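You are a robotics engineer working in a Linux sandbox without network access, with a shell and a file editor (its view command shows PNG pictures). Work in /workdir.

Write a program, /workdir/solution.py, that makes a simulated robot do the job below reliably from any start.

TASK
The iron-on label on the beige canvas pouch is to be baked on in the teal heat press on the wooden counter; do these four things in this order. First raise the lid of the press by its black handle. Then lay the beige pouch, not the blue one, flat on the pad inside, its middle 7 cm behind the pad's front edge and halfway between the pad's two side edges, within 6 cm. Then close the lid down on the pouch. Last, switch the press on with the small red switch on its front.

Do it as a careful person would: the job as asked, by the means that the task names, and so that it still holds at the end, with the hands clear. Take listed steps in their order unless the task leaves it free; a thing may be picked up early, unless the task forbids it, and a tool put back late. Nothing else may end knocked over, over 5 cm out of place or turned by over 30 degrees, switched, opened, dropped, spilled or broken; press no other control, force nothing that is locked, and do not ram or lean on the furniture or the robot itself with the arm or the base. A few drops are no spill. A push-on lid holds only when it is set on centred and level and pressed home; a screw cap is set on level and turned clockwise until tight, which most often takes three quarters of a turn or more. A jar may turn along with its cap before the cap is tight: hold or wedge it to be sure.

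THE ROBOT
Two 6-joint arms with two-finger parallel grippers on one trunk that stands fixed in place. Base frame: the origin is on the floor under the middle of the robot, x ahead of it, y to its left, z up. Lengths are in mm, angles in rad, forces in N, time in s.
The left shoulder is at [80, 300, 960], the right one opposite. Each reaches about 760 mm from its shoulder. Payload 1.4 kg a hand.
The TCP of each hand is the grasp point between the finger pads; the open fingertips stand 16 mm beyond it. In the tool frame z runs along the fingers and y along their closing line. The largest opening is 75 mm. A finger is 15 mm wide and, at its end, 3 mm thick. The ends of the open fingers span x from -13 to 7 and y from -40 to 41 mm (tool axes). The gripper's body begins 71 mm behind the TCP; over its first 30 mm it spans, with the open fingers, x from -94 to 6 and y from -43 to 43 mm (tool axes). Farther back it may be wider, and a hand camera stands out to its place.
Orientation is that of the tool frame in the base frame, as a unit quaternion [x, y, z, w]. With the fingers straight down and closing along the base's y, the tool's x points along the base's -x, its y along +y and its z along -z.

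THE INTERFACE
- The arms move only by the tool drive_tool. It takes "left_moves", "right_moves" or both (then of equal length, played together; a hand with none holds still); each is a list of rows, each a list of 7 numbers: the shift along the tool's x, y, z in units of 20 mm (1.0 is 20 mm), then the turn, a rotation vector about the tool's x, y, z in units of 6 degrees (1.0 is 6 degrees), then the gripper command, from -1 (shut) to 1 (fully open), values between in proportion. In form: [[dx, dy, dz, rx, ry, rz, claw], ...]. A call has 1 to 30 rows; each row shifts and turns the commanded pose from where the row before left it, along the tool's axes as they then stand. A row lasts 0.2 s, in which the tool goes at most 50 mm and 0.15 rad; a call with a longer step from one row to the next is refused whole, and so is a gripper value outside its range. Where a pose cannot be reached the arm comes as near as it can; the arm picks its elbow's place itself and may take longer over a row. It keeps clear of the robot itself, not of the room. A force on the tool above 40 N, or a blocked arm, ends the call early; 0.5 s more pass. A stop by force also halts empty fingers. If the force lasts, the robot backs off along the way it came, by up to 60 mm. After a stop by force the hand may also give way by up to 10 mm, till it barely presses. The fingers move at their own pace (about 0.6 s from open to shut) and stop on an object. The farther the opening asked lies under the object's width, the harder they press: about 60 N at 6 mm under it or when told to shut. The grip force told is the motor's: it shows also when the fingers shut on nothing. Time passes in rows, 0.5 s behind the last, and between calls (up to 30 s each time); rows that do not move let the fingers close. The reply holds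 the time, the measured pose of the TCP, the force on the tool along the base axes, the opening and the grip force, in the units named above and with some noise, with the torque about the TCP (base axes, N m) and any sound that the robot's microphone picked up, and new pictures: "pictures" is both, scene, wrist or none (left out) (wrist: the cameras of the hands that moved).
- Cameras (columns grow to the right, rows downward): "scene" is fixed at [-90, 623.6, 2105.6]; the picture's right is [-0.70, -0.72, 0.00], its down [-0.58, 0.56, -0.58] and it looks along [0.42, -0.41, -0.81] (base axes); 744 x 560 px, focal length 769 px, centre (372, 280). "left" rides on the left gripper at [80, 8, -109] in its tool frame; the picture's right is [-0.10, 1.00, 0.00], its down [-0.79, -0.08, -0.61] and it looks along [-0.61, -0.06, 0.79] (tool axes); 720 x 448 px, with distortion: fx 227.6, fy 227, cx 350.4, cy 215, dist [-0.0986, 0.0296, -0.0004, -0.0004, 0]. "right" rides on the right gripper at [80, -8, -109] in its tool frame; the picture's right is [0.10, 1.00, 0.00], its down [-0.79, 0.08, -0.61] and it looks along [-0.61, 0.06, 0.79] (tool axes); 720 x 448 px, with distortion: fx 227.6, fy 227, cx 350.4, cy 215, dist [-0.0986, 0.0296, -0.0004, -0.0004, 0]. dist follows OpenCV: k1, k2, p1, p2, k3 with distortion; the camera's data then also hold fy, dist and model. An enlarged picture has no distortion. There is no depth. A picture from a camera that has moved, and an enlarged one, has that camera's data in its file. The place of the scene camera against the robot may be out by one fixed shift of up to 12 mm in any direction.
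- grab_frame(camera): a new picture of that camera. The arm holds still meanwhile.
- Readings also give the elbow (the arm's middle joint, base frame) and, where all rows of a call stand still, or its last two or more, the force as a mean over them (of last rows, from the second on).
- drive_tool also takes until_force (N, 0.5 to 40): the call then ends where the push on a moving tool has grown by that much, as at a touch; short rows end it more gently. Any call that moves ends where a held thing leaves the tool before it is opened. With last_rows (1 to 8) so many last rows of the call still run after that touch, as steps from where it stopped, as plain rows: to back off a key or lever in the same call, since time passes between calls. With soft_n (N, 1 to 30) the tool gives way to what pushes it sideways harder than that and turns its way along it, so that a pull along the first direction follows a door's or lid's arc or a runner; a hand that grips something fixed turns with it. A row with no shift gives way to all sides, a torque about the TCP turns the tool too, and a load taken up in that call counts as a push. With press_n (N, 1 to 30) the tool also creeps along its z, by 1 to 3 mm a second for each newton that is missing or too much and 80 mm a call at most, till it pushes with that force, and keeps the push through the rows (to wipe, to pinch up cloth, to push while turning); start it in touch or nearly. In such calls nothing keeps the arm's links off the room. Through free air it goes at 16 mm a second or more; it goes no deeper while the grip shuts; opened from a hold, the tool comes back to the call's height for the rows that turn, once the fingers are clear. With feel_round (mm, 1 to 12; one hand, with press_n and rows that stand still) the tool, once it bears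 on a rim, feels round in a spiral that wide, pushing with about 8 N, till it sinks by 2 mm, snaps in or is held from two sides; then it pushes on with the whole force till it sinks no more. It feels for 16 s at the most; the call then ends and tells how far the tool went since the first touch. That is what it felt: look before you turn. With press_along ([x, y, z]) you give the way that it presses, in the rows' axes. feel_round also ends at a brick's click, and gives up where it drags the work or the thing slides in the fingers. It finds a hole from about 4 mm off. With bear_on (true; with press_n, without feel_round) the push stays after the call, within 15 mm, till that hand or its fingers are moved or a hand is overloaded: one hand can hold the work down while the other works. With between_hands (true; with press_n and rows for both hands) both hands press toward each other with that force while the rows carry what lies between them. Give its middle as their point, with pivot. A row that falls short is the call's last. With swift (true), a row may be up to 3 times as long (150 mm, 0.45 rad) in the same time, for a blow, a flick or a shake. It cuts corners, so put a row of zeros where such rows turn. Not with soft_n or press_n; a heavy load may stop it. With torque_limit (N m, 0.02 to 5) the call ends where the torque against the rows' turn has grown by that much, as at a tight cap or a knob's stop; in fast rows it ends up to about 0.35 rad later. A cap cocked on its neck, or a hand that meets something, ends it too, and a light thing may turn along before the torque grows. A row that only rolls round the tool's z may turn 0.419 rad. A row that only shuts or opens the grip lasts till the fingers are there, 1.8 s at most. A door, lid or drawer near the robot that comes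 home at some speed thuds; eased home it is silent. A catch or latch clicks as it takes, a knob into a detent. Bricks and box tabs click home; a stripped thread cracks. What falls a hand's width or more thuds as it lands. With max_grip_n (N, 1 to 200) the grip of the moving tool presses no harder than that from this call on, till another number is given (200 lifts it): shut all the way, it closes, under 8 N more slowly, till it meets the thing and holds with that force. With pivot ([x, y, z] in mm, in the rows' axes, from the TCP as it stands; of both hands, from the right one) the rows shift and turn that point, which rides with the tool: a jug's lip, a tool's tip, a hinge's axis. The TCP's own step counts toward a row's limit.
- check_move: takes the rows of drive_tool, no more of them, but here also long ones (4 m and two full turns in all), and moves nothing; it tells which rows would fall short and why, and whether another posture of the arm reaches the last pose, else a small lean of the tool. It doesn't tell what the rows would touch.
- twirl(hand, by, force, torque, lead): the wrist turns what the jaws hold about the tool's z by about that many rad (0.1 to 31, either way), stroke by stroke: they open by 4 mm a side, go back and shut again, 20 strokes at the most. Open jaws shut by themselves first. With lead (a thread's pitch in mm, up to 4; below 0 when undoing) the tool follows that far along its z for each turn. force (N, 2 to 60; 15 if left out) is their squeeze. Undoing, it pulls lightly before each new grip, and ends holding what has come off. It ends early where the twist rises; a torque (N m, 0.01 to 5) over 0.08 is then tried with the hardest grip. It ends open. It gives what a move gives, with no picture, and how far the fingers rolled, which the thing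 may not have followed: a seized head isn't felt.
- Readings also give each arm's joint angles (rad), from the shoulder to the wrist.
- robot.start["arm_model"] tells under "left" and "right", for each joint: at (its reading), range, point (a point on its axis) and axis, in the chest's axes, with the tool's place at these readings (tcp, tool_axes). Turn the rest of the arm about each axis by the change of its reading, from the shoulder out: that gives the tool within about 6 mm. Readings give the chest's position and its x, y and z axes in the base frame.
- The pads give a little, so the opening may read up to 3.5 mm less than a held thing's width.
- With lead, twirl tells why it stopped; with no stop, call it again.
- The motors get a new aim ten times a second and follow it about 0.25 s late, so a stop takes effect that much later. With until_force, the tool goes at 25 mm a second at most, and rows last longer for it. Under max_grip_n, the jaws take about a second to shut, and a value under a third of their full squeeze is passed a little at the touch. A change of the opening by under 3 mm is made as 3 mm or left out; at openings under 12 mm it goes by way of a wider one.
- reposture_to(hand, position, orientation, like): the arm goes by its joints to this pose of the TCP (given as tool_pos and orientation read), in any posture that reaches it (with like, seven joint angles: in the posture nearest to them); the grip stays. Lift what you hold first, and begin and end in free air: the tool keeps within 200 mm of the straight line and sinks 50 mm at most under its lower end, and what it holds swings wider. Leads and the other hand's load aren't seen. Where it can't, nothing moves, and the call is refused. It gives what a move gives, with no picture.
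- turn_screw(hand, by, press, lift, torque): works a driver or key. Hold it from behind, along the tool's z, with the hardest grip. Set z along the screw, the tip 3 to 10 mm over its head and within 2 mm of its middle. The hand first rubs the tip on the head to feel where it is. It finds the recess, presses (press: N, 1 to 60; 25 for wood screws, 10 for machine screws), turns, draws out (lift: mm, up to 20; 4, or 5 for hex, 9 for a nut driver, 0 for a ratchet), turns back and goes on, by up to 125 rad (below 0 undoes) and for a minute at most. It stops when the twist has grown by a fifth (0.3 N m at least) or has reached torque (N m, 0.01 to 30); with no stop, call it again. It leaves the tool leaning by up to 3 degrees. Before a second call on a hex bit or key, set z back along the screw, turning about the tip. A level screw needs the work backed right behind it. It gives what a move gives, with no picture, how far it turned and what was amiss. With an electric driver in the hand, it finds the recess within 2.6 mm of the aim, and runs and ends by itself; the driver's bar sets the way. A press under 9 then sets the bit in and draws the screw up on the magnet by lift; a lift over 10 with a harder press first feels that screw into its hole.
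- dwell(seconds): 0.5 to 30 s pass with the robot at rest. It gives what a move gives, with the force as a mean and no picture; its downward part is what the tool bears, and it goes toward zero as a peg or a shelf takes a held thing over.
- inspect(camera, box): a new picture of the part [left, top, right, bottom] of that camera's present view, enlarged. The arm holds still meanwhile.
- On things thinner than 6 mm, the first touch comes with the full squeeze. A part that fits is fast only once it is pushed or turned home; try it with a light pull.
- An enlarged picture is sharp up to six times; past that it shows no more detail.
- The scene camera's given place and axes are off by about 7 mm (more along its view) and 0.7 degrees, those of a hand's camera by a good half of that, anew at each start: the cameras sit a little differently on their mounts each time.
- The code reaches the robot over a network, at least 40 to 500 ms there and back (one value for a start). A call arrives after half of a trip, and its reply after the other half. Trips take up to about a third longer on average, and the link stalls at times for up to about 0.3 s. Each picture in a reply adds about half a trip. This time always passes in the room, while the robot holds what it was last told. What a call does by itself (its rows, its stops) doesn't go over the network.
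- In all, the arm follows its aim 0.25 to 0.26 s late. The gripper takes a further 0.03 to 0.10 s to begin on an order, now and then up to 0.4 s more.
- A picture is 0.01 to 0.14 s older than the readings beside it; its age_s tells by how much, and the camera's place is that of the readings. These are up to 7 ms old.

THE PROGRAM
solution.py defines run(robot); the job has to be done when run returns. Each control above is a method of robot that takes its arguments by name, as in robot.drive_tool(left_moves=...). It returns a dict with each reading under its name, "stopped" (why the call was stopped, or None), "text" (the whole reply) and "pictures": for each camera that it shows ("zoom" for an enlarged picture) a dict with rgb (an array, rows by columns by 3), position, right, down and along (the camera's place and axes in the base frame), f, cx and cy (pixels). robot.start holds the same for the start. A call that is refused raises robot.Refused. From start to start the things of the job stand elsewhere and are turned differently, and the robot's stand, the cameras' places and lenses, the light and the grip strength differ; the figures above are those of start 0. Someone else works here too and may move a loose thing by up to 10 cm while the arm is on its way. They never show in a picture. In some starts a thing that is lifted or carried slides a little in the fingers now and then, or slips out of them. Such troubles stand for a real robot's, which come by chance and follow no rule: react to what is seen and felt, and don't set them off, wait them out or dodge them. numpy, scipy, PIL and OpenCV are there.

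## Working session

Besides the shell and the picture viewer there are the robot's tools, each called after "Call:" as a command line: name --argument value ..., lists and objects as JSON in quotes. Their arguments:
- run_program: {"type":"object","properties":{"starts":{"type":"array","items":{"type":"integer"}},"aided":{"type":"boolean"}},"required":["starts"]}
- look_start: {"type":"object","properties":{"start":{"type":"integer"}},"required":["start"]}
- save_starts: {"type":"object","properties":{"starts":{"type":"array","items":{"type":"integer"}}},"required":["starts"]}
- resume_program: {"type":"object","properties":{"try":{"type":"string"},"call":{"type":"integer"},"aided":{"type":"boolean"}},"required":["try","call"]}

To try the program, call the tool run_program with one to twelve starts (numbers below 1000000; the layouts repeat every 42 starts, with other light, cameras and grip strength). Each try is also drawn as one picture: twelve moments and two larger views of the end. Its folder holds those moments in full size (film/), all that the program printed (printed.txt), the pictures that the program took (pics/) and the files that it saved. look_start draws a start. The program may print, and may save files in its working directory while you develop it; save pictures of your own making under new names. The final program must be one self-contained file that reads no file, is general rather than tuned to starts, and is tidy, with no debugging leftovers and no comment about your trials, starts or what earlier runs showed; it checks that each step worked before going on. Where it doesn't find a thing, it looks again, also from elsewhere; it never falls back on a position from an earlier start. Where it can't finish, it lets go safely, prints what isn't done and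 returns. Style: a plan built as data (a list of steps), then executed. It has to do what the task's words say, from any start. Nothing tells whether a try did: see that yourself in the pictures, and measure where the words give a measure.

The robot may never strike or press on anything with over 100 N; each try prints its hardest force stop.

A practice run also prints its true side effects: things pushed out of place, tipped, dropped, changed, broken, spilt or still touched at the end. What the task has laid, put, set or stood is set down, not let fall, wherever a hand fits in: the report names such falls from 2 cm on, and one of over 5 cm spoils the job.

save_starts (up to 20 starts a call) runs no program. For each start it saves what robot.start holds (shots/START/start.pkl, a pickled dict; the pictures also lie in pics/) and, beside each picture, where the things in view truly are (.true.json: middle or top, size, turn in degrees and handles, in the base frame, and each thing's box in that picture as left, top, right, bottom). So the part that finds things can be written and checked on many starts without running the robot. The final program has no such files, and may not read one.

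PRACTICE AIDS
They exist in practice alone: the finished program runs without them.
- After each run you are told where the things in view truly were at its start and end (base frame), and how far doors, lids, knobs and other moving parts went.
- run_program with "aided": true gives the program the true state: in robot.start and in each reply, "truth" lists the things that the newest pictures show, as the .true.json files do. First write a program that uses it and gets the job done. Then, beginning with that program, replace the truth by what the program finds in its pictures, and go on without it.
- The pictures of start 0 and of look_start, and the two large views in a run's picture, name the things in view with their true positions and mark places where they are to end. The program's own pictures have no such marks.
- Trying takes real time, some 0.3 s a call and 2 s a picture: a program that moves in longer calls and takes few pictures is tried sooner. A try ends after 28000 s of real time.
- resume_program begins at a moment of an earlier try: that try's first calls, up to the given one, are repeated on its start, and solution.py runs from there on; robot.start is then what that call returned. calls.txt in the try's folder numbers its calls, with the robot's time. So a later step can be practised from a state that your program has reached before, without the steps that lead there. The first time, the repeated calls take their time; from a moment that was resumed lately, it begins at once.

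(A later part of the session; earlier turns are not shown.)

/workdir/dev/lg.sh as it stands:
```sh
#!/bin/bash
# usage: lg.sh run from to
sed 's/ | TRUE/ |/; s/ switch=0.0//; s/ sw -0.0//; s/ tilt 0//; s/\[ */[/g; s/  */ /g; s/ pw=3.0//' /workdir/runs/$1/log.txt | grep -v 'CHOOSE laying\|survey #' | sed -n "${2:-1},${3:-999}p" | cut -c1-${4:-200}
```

```bash
cd /workdir/dev && cp main.py main_v3.py && grep -h SETTLE ../runs/027_*/log.txt | sed 's/.*fk-read//' | sort | uniq | head -30; ./lg.sh 027_start41 1 32 230
```

```text
 [ 0.  -0.6 -0.1] [-0.   0.1 -0.1]
 [ 0.1  0.2 -0. ] [ 0.1  0.1 -0. ]
 [ 0.1  0.2 -0.4] [-0.   0.1 -0. ]
 [ 0.1 -0.2  0.1] [ 0.  -0.  -0.1]
 [ 0.1 -0.3  0.2] [ 0.  -0.1 -0.2]
 [ 0.1 -0.3 -0.4] [0.1 0.  0.1]
 [ 0.1 -0.5  0.1] [-0.   0.1 -0.2]
 [ 0.1 -0.6  0.3] [-0.   0.  -0.1]
 [ 0.1 -0.8  0.1] [-0.  -0.  -0.1]
 [ 0.2  0.5 -0. ] [ 0.1 -0.   0.1]
 [ 0.2 -0.1  0.1] [ 0.1 -0.   0.1]
 [ 0.3 -0.1  0.1] [-0.   0.  -0.1]
 [ 0.4 -0.1  0.2] [-0.  -0.2 -0.1]
 [ 0.4 -0.2 -0.3] [ 0.   0.  -0.1]
 [ 0.4 -0.3  0.3] [-0. -0. -0.]
 [ 0.4 -0.4 -0.5] [0.1 0.  0. ]
 [ 0.4 -0.5  0. ] [-0.1 -0.2 -0. ]
 [ 0.6 -0.1 -1.4] [-0.   0.2  0. ]
 [-0.  -0.5 -0.3] [-0.   0.1 -0.1]
 [-0.1  0.1  0.5] [-0. -0.  0.]
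 [-0.1  0.1 -0.1] [ 0.1 -0.   0. ]
 [-0.1 -0.1  0.9] [ 0.1 -0.1 -0. ]
 [-0.1 -0.3  0.1] [0.1 0.  0. ]
 [-0.1 -0.4  0.1] [-0.  0. -0.]
 [-0.1 -0.4 -0.4] [-0.  -0.  -0.1]
 [-0.2  0.  -0. ] [-0.  0. -0.]
 [-0.2  0.1  0.1] [ 0.  0. -0.]
 [-0.2 -0.1 -0.2] [ 0.1  0.  -0.1]
 [-0.2 -0.4  0.5] [ 0.  -0.1 -0.1]
 [-0.3  0.1 -0.1] [-0.   0.1  0. ]
===== raise the lid
CHOOSE handle 3.54 (left 53.0 -1 15 0 -20 25) base 1.83 margin 0.24 cpu 2.7
 SETTLE #4 right dt 6.6 moved [-0. 0.2 0. ] [0. 0. 0.] dj [0.1 0. 0. 0. 0. 0. ] fk-read [0.4 -0.2 -0.3] [0. 0. -0.1]
 #5 r t=11 foll/travel p [-313.6 -745.3 243.9] err [0.4 2.2 3.8] [-0.3 -0.6 0.5] w 75.0 F [0. -1. 3.] lead [-0.3 -0.4 0.8 -0.8 0.3 0.1] m 0.93 | lid -0.0 pouch [18. -306. 3.] yaw 122
 SETTLE #6 left dt 0.9 moved [0. 0. 0.] [0. 0. 0.] dj [0. 0. 0. 0. 0. 0.] fk-read [-0.3 0.1 -0.1] [-0. 0.1 0. ]
 #8 l t=22 foll/travel p [-112.7 2.9 173.8] err [0.3 0.1 3.3] [-0.1 -0.4 -0.1] w 56.0 F [1. -0. -5.] lead [0.3 -0.6 -0.3 -0.2 0.4 -0.2] m 0.28 | lid -0.0 pouch [18. -306. 3.] yaw 122
LOOK #10 left d [-12.2 16.6 35.5 -2.3 -6.3 0.5] tot [-12.2 16.6 35.5] [-2.3 -6.3 0.5] good 119/143 label 0/0 lid=-0.2 pu=17.5 pv=-305.9 pyaw=122.4 | lid -0.0 pouch [18. -306. 3.] yaw 122
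CHOOSE handle 2.17 (left 53.0 -1 15 0 -20 25) base 1.83 margin 0.25 cpu 1.8
 #11 l t=27 foll/reach p [-68.9 14.4 165.9] err [0.9 0.1 -2.6] [0.4 0.5 0.2] w 56.0 F [-4. 1. 3.] lead [-0.1 0.4 -0.4 0.4 -0.4 0.1] m 0.47 | lid -0.0 pouch [18. -306. 3.] yaw 122
LOOK #13 left d [0.8 -5. -0.3 0.4 -0.8 -0.2] tot [-11.4 11.6 35.2] [-1.9 -7.1 0.3] good 126/160 label 0/0 lid=-0.3 pu=17.5 pv=-305.8 pyaw=122.4 | lid -0.0 pouch [18. -306. 3.] yaw 122
 #14 l t=31 foll/reach p [-25.7 24.6 166.3] err [0.6 -1.5 -1.5] [0.1 0.5 -0. ] w 56.0 F [-4. -0. 0.] lead [-0.3 0.7 -0.2 -0.2 -0.6 0.2] m 0.50 | lid -0.0 pouch [18. -306. 3.] yaw 122
 #15 l t=34 grip/swing_ p [-24.5 24.3 167.4] err [0. 0. 0.] [0. 0. 0.] w 19.8 F [-2. -0. -0.] lead [-0.3 0.3 0. 0.7 -0.6 -0.1] m 0.49 | lid 0.0 pouch [18. -306. 3.] yaw 122
 #16 l t=38 push/swing_ p [-24.2 26.1 174.1] err [0.3 1.8 6.7] [-1.7 1.7 1. ] w 19.8 F [-14. -0. -15.] lead [-0.4 -3.8 -5.7 -13.4 -0.2 3.5] m 0.45 | lid 0.5 pouch [18. -306. 3.] yaw 122
 #17 l t=42 push/swing_ p [-8.9 26.9 245.4] err [15.3 0.8 71.3] [-3.1 -7.3 0.8] w 21.1 F [7. -1. -12.] lead [-0.1 -4.6 -3.1 -14.4 0.6 5.6] m 0.42 | lid 11.0 pouch [18. -306. 3.] yaw 122
 #18 l t=47 foll/lead_t p [56.7 27.8 359.5] err [-0. 0.9 -12.1] [-0.1 3.3 0.6] w 19.7 F [-11. 1. -4.] lead [-0.5 0.2 -2. -4.6 -1.3 -0.1] m 0.53 | lid 30.0 pouch [18. -306. 3.] yaw 122
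 #19 l t=51 foll/lead_t p [180.9 28.9 424.6] err [12.5 1.1 -37. ] [0.5 6.1 0.3] w 19.0 F [-6. -0. -3.] lead [-0.5 -1.4 0.1 -4.9 -1.2 -0.1] m 0.18 | lid 50.8 pouch [18. -306. 3.] yaw 122
 #20 l t=52 push/swing_ p [169.3 27.1 462. ] err [-11.6 -1.9 37.4] [-0.6 -5.7 -0.5] w 19.0 F [15. -1. 7.] lead [0. 0. 1. 3.5 0.7 -0.1] m 0.17 | lid 50.2 pouch [18. -306. 3.] yaw 122
 #20 l t=52 let_/swing_ p [169.3 27.1 462. ] err [0. 0. 0.] [0. 0. 0.] w 19.0 F [15. -1. 7.] lead [0. 0. 1. 3.5 0.7 -0.1] m 0.17 | lid 50.2 pouch [18. -306. 3.] yaw 122
 #21 l t=53 grip/let_go p [173.9 27.3 443.2] err [0. 0. 0.] [0. 0. 0.] w 56.2 F [-2. -0. -1.] lead [0. -0.1 0.3 0.9 0.6 -0.1] m 0.18 | lid 50.1 pouch [18. -306. 3.] yaw 122
 #22 l t=55 let_/swing_ p [104. 9.8 422.7] err [-1.8 1.9 4.3] [-0.6 -1.7 0.4] w 56.2 F [8. 0. -0.] lead [0.3 -0.6 -0.3 2. 0.2 -0.3] m 0.56 | lid 46.5 pouch [18. -306. 3.] yaw 122
LOOK #24 left d [-9.8 -2.4 1.8 0.4 0.5 0. ] tot [-21.2 9.2 37. ] [-1.6 -6.6 0.3] good 108/116 label 0/0 lid=46.6 pu=17.5 pv=-305.8 pyaw=122.4 | lid 46.5 pouch [18. -306. 3.] yaw 122
===== lay the beige pouch on the pad
CHOOSE pinch_from 7.62 ((-25.8 -316.2 3.0) left -1 0 0 0) base 6.47 margin 0.32 cpu 1.4
CHOOSE stroke 1.22 (right -1 0 59) base 0.00 margin 0.50 cpu 0.0
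 #25 l t=65 foll/travel p [-343.2 322.3 277. ] err [-1.7 -3.4 -0.1] [-0.2 0.1 -0. ] w 56.2 F [1. 3. 1.] lead [-0.3 -0.3 -0.6 0.3 -0.2 -0.5] m 0.92 | lid 46.5 pouch [18. -306. 3.] yaw 122
 #26 r t=71 foll/travel p [-44. -307.6 156.8] err [-1.8 1.2 -0.7] [-0.1 0.2 0.1] w 0.0 F [-5. -5. -2.] lead [-0.1 0.8 -0.7 0.3 0.2 -0.5] m 0.49 | lid 46.5 pouch [18. -306. 3.] yaw 122
LOOK #28 right d [14.6 4.5 -1. -3.7 2.3 2.2] tot [14.6 4.5 -1. ] [-3.7 2.3 2.2] good 169/175 label 38/38 lid=46.6 pu=18.3 pv=-307.0 pyaw=122.5 | lid 46.5 pouch [18. -306. 3.] yaw 122
CHOOSE stroke 0.03 (right -1 0 59) base 0.00 margin 0.62 cpu 0.0
 #29 r t=75 foll/reach p [10.2 -310.9 50.8] err [0.1 -0.9 -0.9] [-0.4 0.3 0.4] w 0.0 F [5. 5. 1.] lead [-0.2 0.6 0.7 -0.8 -0.4 -0.1] m 0.84 | lid 46.5 pouch [18. -306. 3.] yaw 122
LOOK #31 right d [-0.6 0.1 -0.6 -0.1 0.1 0.2] tot [14. 4.6 -1.6] [-3.9 2.4 2.4] good 141/156 label 30/30 lid=47.0 pu=18.5 pv=-307.9 pyaw=122.7 | lid 46.5 pouch [18. -306. 3.] yaw 122
 #32 r t=78 foll/reach p [9.5 -311.3 30.5] err [-0.8 -0.3 -1.3] [-0.1 -0. 0.1] w 0.0 F [0. -0. 3.] lead [-0.3 0.8 0.4 -0.4 -0.6 0.3] m 0.89 | lid 46.5 pouch [18. -306. 3.] yaw 122
 #33 r t=84 foll/slide_ p [-35. -318.6 46.5] err [-1. 0.5 -0.3] [-0.2 -0. -0.2] w 0.0 F [1. 1. -3.] lead [0. -0.9 -0.3 0.3 -0. -0. ] m 1.04 | lid 46.5 pouch [-20. -313. 3.] yaw 122
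```

```bash
cd /workdir/dev && for d in ../runs/027_*; do echo $(basename $d); ./lg.sh $(basename $d) 1 40 230 | grep -B1 -A4 'push/swing' | grep -A4 'lead_t' | head -6 | grep -v 'let_/swing_.*err .0. 0. 0' | cut -c1-175; done
```

```text
027_start25
 #17 l t=42 foll/lead_t p [48.8 3.3 365.5] err [-1.3 3.3 -5.7] [1.6 2. 0.7] w 19.8 F [-14. 3. -7.] lead [-0.3 1.1 -1.9 -3.9 0. 0.3] m 0.41 | lid 30.4 pouch [54. -295. 3.] yaw 
 #18 l t=46 foll/lead_t p [160.5 7.4 471.8] err [-0.3 4.1 2.9] [1. 0.2 0.6] w 19.1 F [-11. 1. -6.] lead [-0.3 1.5 -0.4 -1.1 1. 0.7] m 0.31 | lid 52.5 pouch [54. -295. 3.] yaw 
 #19 l t=47 push/swing_ p [160.7 7.4 471.9] err [0.2 0. 0.1] [-0. 0.2 -0. ] w 19.1 F [-11. 2. -5.] lead [-0.3 1.4 -0.4 -1.3 1. 0.7] m 0.31 | lid 52.5 pouch [54. -295. 3.] yaw 
 #20 l t=48 grip/let_go p [159.1 9.3 476.4] err [0. 0. 0.] [0. 0. 0.] w 56.1 F [-7. 1. -4.] lead [-0.3 1.3 0.2 -0.6 0.3 0.7] m 0.30 | lid 52.5 pouch [54. -295. 3.] yaw 64
 #21 l t=50 let_/swing_ p [94.3 48.9 460.3] err [-7.4 2.7 15. ] [0.2 -2.2 0.4] w 56.1 F [11. -1. 2.] lead [-0.2 0. 1. -0.1 -0.1 1.2] m 0.40 | lid 52.4 pouch [54. -295. 3.] yaw
027_start3
 #17 l t=40 foll/lead_t p [47. -1.3 355.6] err [-5.7 1. -19.6] [0.7 4.3 1. ] w 19.8 F [-11. 3. -6.] lead [-0.1 1.3 -3.2 -5.8 -0.7 0.3] m 0.49 | lid 29.3 pouch [34. -306. 3.] y
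 #18 l t=44 foll/lead_t p [163.3 0.8 462.7] err [-0.4 2. -2.6] [0.8 1.1 1. ] w 19.1 F [-14. 2. -7.] lead [0.2 1.7 -1.1 -1.3 -0.4 1.3] m 0.42 | lid 51.5 pouch [34. -306. 3.] ya
 #19 l t=45 push/swing_ p [162.9 1.2 463.1] err [-0.4 0.4 0.4] [0. -0.1 0.2] w 19.1 F [-4. 0. -2.] lead [-0.2 1.5 -1.2 0.2 -0.5 1. ] m 0.42 | lid 51.5 pouch [34. -306. 3.] yaw
 #20 l t=46 grip/let_go p [162.9 1.1 463.2] err [0. 0. 0.] [0. 0. 0.] w 56.2 F [-6. 0. -4.] lead [-0.2 1.4 -1.1 0.2 -0.5 1. ] m 0.42 | lid 51.5 pouch [34. -306. 3.] yaw 96
 #21 l t=48 let_/swing_ p [87.3 15.1 450.9] err [-6.9 -4.2 11.8] [0.1 -1.7 -0.5] w 56.2 F [7. -1. 3.] lead [-0.6 0.3 0.3 0.5 -0.3 0.9] m 0.50 | lid 51.5 pouch [34. -306. 3.] y
027_start32
 #17 l t=38 foll/lead_t p [46.6 -2.7 364.3] err [-3.3 -0.8 -3.3] [1.2 1.9 -0.1] w 19.2 F [-13. 1. -8.] lead [-0.3 1.1 -1.4 -4.7 -0.3 0.8] m 0.44 | lid 31.1 pouch [42. -304. 3.
 #18 l t=42 foll/lead_t p [158. -3.2 469.4] err [0. -0.6 2.7] [1. 0.7 0.1] w 18.6 F [-11. 1. -7.] lead [-0.2 1. 0.8 -2.1 0.2 1.6] m 0.41 | lid 53.4 pouch [42. -304. 3.] yaw 50
 #19 l t=43 push/swing_ p [158. -3.1 470.2] err [-0. 0.1 0.8] [0.1 0.2 0.1] w 18.3 F [-2. 1. -2.] lead [-0.3 0.3 1.1 -1.6 0.3 0.7] m 0.40 | lid 53.4 pouch [42. -304. 3.] yaw 5
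 #20 l t=44 grip/let_go p [157.1 -3.3 472.3] err [0. 0. 0.] [0. 0. 0.] w 56.4 F [-2. 1. -3.] lead [-0.3 0.3 1.1 -1. 0.3 0.8] m 0.40 | lid 53.4 pouch [42. -304. 3.] yaw 50
 #21 l t=46 let_/swing_ p [82.8 9.5 460.7] err [-5.7 -5.4 12.5] [0.9 -1.7 -0.4] w 56.4 F [9. -2. 4.] lead [-0.7 -0.3 1.9 -0.8 -0.1 1.6] m 0.45 | lid 53.3 pouch [42. -304. 3.] 
027_start33
 #17 l t=42 foll/lead_t p [47.7 -3.3 359.8] err [-3. -1. -7.7] [1.4 2.5 0.4] w 19.8 F [-10. 2. -4.] lead [-0.5 1. -1.8 -5. -0.9 1.1] m 0.41 | lid 31.2 pouch [39. -305. 3.] yaw
 #18 l t=46 foll/lead_t p [159.9 -3.7 461.4] err [1.4 -0.3 0. ] [1.4 1.1 -0.1] w 18.8 F [-10. 0. -3.] lead [-0.4 0.8 0.8 -2.5 -0.1 2.1] m 0.39 | lid 53.1 pouch [39. -305. 3.] 
 #19 l t=46 push/swing_ p [160.4 -3.8 462.5] err [0.5 -0.1 1.1] [0.5 0.6 0.2] w 18.8 F [-2. 1. -3.] lead [-0.5 0.6 0.8 -1.7 -0. 1.3] m 0.36 | lid 53.2 pouch [39. -305. 3.] yaw
 #20 l t=48 grip/let_go p [158.7 -4.3 467.7] err [0. 0. 0.] [0. 0. 0.] w 55.8 F [-6. 1. -3.] lead [-0.5 0.6 1.5 -1.7 -0. 1.7] m 0.35 | lid 53.2 pouch [39. -305. 3.] yaw 108
 #21 l t=50 let_/swing_ p [84.9 7.6 453.9] err [-5.2 -6.4 10.3] [1.5 -1.7 -0.4] w 55.8 F [4. -1. 2.] lead [-0.9 -0.2 1.3 -0.6 0.2 2.3] m 0.40 | lid 53.2 pouch [39. -305. 3.] y
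027_start34
 #18 l t=40 foll/lead_t p [51. 0.7 356.5] err [-4.5 0.9 -11.7] [-0.6 2.4 -0.6] w 19.1 F [-10. 0. -6.] lead [-0.3 1.6 -3.5 -3.1 0. -1.3] m 0.53 | lid 29.0 pouch [97. -312. 3.] 
 #19 l t=44 foll/lead_t p [164.4 0.4 464.3] err [-2.6 -0.3 -0.3] [-0.4 0.6 -0.8] w 18.8 F [-19. 2. -8.] lead [-0.4 2.4 -2.1 -0.6 0.3 -1.6] m 0.35 | lid 51.4 pouch [97. -312. 3
 #20 l t=44 push/swing_ p [163.6 0.8 465.9] err [-0.8 0.4 1.6] [0. -0.6 -0.6] w 18.8 F [11. -6. 5.] lead [-0.2 0.9 -0.6 0.1 1.1 -1. ] m 0.36 | lid 51.4 pouch [97. -312. 3.] ya
 #21 l t=46 grip/let_go p [165.5 12.4 465.1] err [0. 0. 0.] [0. 0. 0.] w 55.8 F [7. -1. 4.] lead [0.7 0.9 -1.3 1.2 0.7 -1.9] m 0.37 | lid 51.4 pouch [97. -312. 3.] yaw 18
 #22 l t=47 let_/swing_ p [89.1 1.2 452.4] err [-8.3 8.3 12.1] [-2.2 -2.3 0.3] w 55.8 F [8. -2. 1.] lead [1.1 0.5 -0.4 1. 0.2 -2.6] m 0.54 | lid 51.4 pouch [97. -312. 3.] yaw 
027_start35
 #18 l t=43 foll/lead_t p [48.7 3.5 355.2] err [-3.7 2.3 -11.9] [-1.2 2.5 -0.4] w 19.3 F [-7. -1. -3.] lead [-0.1 1.3 -3.3 -3.2 -0.1 -1.7] m 0.47 | lid 28.5 pouch [76. -297. 3
 #19 l t=47 foll/lead_t p [162.4 6. 464.1] err [-4. 2.4 -1.6] [-0.9 1. -0.8] w 18.8 F [-10. -1. -3.] lead [-0.1 3.4 -3.9 -0.3 0.3 -2.2] m 0.31 | lid 50.9 pouch [76. -297. 3.] 
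 #20 l t=48 push/swing_ p [160.8 6.2 464.9] err [-1.5 0.2 0.8] [0. -0.6 -0.8] w 18.8 F [10. -6. 5.] lead [0. 1.7 -1.9 0.9 1.3 -1. ] m 0.33 | lid 50.8 pouch [76. -297. 3.] yaw 
 #21 l t=48 grip/let_go p [162. 19.7 464.3] err [0. 0. 0.] [0. 0. 0.] w 55.7 F [8. -1. 3.] lead [0.9 1.9 -2.7 1.6 0.2 -2.4] m 0.35 | lid 50.8 pouch [76. -297. 3.] yaw 127
 #22 l t=50 let_/swing_ p [83.4 7.3 453.3] err [-10.5 7. 13.8] [-2.5 -2.1 -0.3] w 55.7 F [8. -1. 2.] lead [1.2 1.3 -0.9 0.5 0.2 -3.2] m 0.46 | lid 50.8 pouch [76. -297. 3.] ya
027_start36
 #16 l t=39 foll/lead_t p [46.5 -1.2 351.5] err [-2.8 0.1 -12.3] [1. 3.3 -0.5] w 18.6 F [-8. 1. -4.] lead [-0.2 0.7 -2. -5.3 -0.1 -0.5] m 0.43 | lid 28.3 pouch [94. -315. 3.] 
 #17 l t=44 foll/lead_t p [162.3 -1.5 467.3] err [-2.7 -0.3 3.5] [0.7 0.6 0.1] w 17.9 F [-12. 1. -5.] lead [-0.3 1.3 -0.5 -1.5 -0.3 0.1] m 0.31 | lid 51.0 pouch [94. -315. 3.]
 #18 l t=44 push/swing_ p [162.2 -2. 467.4] err [-0.1 -0.5 0.1] [0.1 -0.1 -0.2] w 17.9 F [-10. 0. -6.] lead [-0.1 1.1 -0.5 -0.6 -0.2 -0.3] m 0.31 | lid 51.1 pouch [94. -315. 3
 #19 l t=46 grip/let_go p [161.6 -1.6 471.1] err [0. 0. 0.] [0. 0. 0.] w 55.9 F [-8. -0. -4.] lead [-0.1 1. -0.1 -0.1 -0.1 -0.2] m 0.31 | lid 51.0 pouch [94. -315. 3.] yaw 8
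 #20 l t=48 let_/swing_ p [88.4 17.8 454.7] err [-4.6 1.2 7.7] [0.3 -1.2 0.3] w 55.9 F [8. 0. 3.] lead [-0.2 -0.2 0.2 0.2 -0.4 0.7] m 0.41 | lid 51.0 pouch [94. -315. 3.] yaw 
027_start37
 #17 l t=38 foll/lead_t p [48.2 24.8 351.9] err [-4. -1.8 -19.4] [1.3 4.5 -0.6] w 19.4 F [-12. 2. -7.] lead [-1.2 0.8 -2.5 -6.1 -0.2 -1.2] m 0.43 | lid 29.1 pouch [105. -304. 
 #18 l t=42 foll/lead_t p [152.2 23.8 452.9] err [-1. -1. -1.2] [1.1 1.4 -0.2] w 18.6 F [-11. 2. -5.] lead [-0.5 1. -0.5 -2.5 -0. 0.1] m 0.29 | lid 49.1 pouch [105. -304. 3.] 
 #19 l t=43 push/swing_ p [152.2 23.7 452.8] err [0. -0.1 -0.1] [0.1 0.2 0.1] w 18.6 F [-3. 1. -0.] lead [-0.1 1. -0.3 -0.5 0.2 0.2] m 0.28 | lid 49.2 pouch [105. -304. 3.] ya
 #20 l t=44 grip/let_go p [152.3 24.2 453. ] err [0. 0. 0.] [0. 0. 0.] w 55.5 F [-6. 1. -3.] lead [-0.1 0.9 -0.2 -0.5 -0. 0.2] m 0.28 | lid 49.2 pouch [105. -304. 3.] yaw 92
 #21 l t=46 let_/swing_ p [80. 44.8 439.6] err [-3. 2.4 8.9] [0.2 -1.4 0.4] w 55.5 F [8. -3. 4.] lead [-0.1 -0.4 0.7 0.1 -0.4 0.8] m 0.35 | lid 49.2 pouch [105. -304. 3.] yaw 
027_start38
 #18 l t=42 foll/lead_t p [52.4 3.2 358.3] err [-3.8 2.4 -9.5] [0. 2.2 -0.3] w 19.1 F [-12. 1. -4.] lead [-0.2 1.3 -3. -2.8 -0.1 -0.3] m 0.57 | lid 29.4 pouch [23. -304. 3.] y
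 #19 l t=46 foll/lead_t p [163. 5.6 464.2] err [-3.3 2.4 0.8] [0.5 0.8 -0.4] w 18.3 F [-18. 1. -8.] lead [-0.1 2.5 -2.1 -0.6 0.5 -0. ] m 0.34 | lid 51.2 pouch [23. -304. 3.] y
 #20 l t=47 push/swing_ p [159.8 5.6 464.5] err [-3.2 -0. 0.3] [0.2 -0.5 -0.5] w 18.3 F [12. -5. 4.] lead [0.1 0.9 -1.7 1.4 1.1 -0.1] m 0.38 | lid 50.8 pouch [23. -304. 3.] ya
 #21 ["left hand out of reach, approached as far as the arm can: row 1 (row 1: the arm can't take that pose from this posture; short by 0.0 mm and 0.07 rad)"]
 #21 l t=49 grip/let_go p [160.2 3.2 462.9] err [0. 0. 0.] [0. 0. 0.] w 56.6 F [-2. 0. -1.] lead [-0.1 0.8 -1.7 1.5 1.4 0.3] m 0.38 | lid 50.8 pouch [23. -304. 3.] yaw 33
027_start39
 #16 l t=34 foll/lead_t p [48.2 25.5 347.2] err [-3.3 -0.3 -18.5] [0.7 4.4 -0.7] w 19.5 F [-12. 2. -5.] lead [-0.4 0.6 -2.1 -6.2 0.4 -1. ] m 0.43 | lid 28.6 pouch [104. -310. 
 #17 l t=39 foll/lead_t p [165.2 25.5 458.4] err [-1.2 0. -0.7] [0.6 0.7 0.1] w 18.7 F [3. -0. 2.] lead [-0.3 1.3 -1.4 -0.7 -0.1 0.1] m 0.29 | lid 50.9 pouch [104. -310. 3.] y
 #18 l t=40 push/swing_ p [165.5 23.8 458.6] err [0.3 -1.7 0.2] [0. 0.2 -0. ] w 18.7 F [-0. 1. 0.] lead [-0.3 1. -0.4 -0.5 0.2 0.2] m 0.28 | lid 51.0 pouch [104. -310. 3.] yaw
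 #19 l t=41 grip/let_go p [165.9 24.9 458.2] err [0. 0. 0.] [0. 0. 0.] w 55.8 F [-7. 2. -4.] lead [-0.2 0.9 -0.2 -0.6 -0. 0.2] m 0.28 | lid 51.0 pouch [104. -310. 3.] yaw 16
 #20 l t=42 let_/swing_ p [97. 42. 433.5] err [-0.3 -1.2 -0.6] [-0. -0.2 -0.3] w 55.8 F [3. -1. 1.] lead [-0.2 -0.7 0.2 -0.2 -0.1 0.1] m 0.40 | lid 51.0 pouch [104. -310. 3.] 
027_start40
 #17 l t=40 foll/lead_t p [46.4 27.4 361.2] err [-3.8 3.5 -8.2] [1.1 2.9 0.9] w 19.2 F [-14. 3. -7.] lead [-0.5 0.9 -1.8 -4.9 -2.4 -0.7] m 0.32 | lid 30.6 pouch [60. -282. 3.]
 #18 l t=44 foll/lead_t p [159. 27.5 466.5] err [0. 0.1 1.2] [1.9 1.1 0.1] w 18.4 F [-14. 3. -8.] lead [-0.6 0.9 0.2 -1.9 -1.2 1.1] m 0.22 | lid 52.9 pouch [60. -282. 3.] yaw 
 #19 l t=45 push/swing_ p [159. 27.6 467. ] err [0. 0.1 0.5] [0.2 0. -0. ] w 18.4 F [-8. 1. -4.] lead [-0.5 0.3 0.8 -1.3 -0.7 0.6] m 0.22 | lid 52.9 pouch [60. -282. 3.] yaw 4
 #20 l t=46 grip/let_go p [158.2 27.7 469.5] err [0. 0. 0.] [0. 0. 0.] w 56.4 F [-5. 1. -3.] lead [-0.5 0.3 1. -1.3 -0.5 0.8] m 0.22 | lid 52.9 pouch [60. -282. 3.] yaw 48
 #21 l t=48 let_/swing_ p [82.9 26.6 450.7] err [-4.8 -1.1 6.9] [0.6 -1.2 0.4] w 56.4 F [10. -2. 4.] lead [-0.1 -0.4 0.8 -0. 0.2 0.7] m 0.23 | lid 52.9 pouch [60. -282. 3.] ya
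027_start41
 #18 l t=47 foll/lead_t p [56.7 27.8 359.5] err [-0. 0.9 -12.1] [-0.1 3.3 0.6] w 19.7 F [-11. 1. -4.] lead [-0.5 0.2 -2. -4.6 -1.3 -0.1] m 0.53 | lid 30.0 pouch [18. -306. 3.]
 #19 l t=51 foll/lead_t p [180.9 28.9 424.6] err [12.5 1.1 -37. ] [0.5 6.1 0.3] w 19.0 F [-6. -0. -3.] lead [-0.5 -1.4 0.1 -4.9 -1.2 -0.1] m 0.18 | lid 50.8 pouch [18. -306. 3
 #20 l t=52 push/swing_ p [169.3 27.1 462. ] err [-11.6 -1.9 37.4] [-0.6 -5.7 -0.5] w 19.0 F [15. -1. 7.] lead [0. 0. 1. 3.5 0.7 -0.1] m 0.17 | lid 50.2 pouch [18. -306. 3.] y
 #21 l t=53 grip/let_go p [173.9 27.3 443.2] err [0. 0. 0.] [0. 0. 0.] w 56.2 F [-2. -0. -1.] lead [0. -0.1 0.3 0.9 0.6 -0.1] m 0.18 | lid 50.1 pouch [18. -306. 3.] yaw 122
 #22 l t=55 let_/swing_ p [104. 9.8 422.7] err [-1.8 1.9 4.3] [-0.6 -1.7 0.4] w 56.2 F [8. 0. -0.] lead [0.3 -0.6 -0.3 2. 0.2 -0.3] m 0.56 | lid 46.5 pouch [18. -306. 3.] yaw 
```

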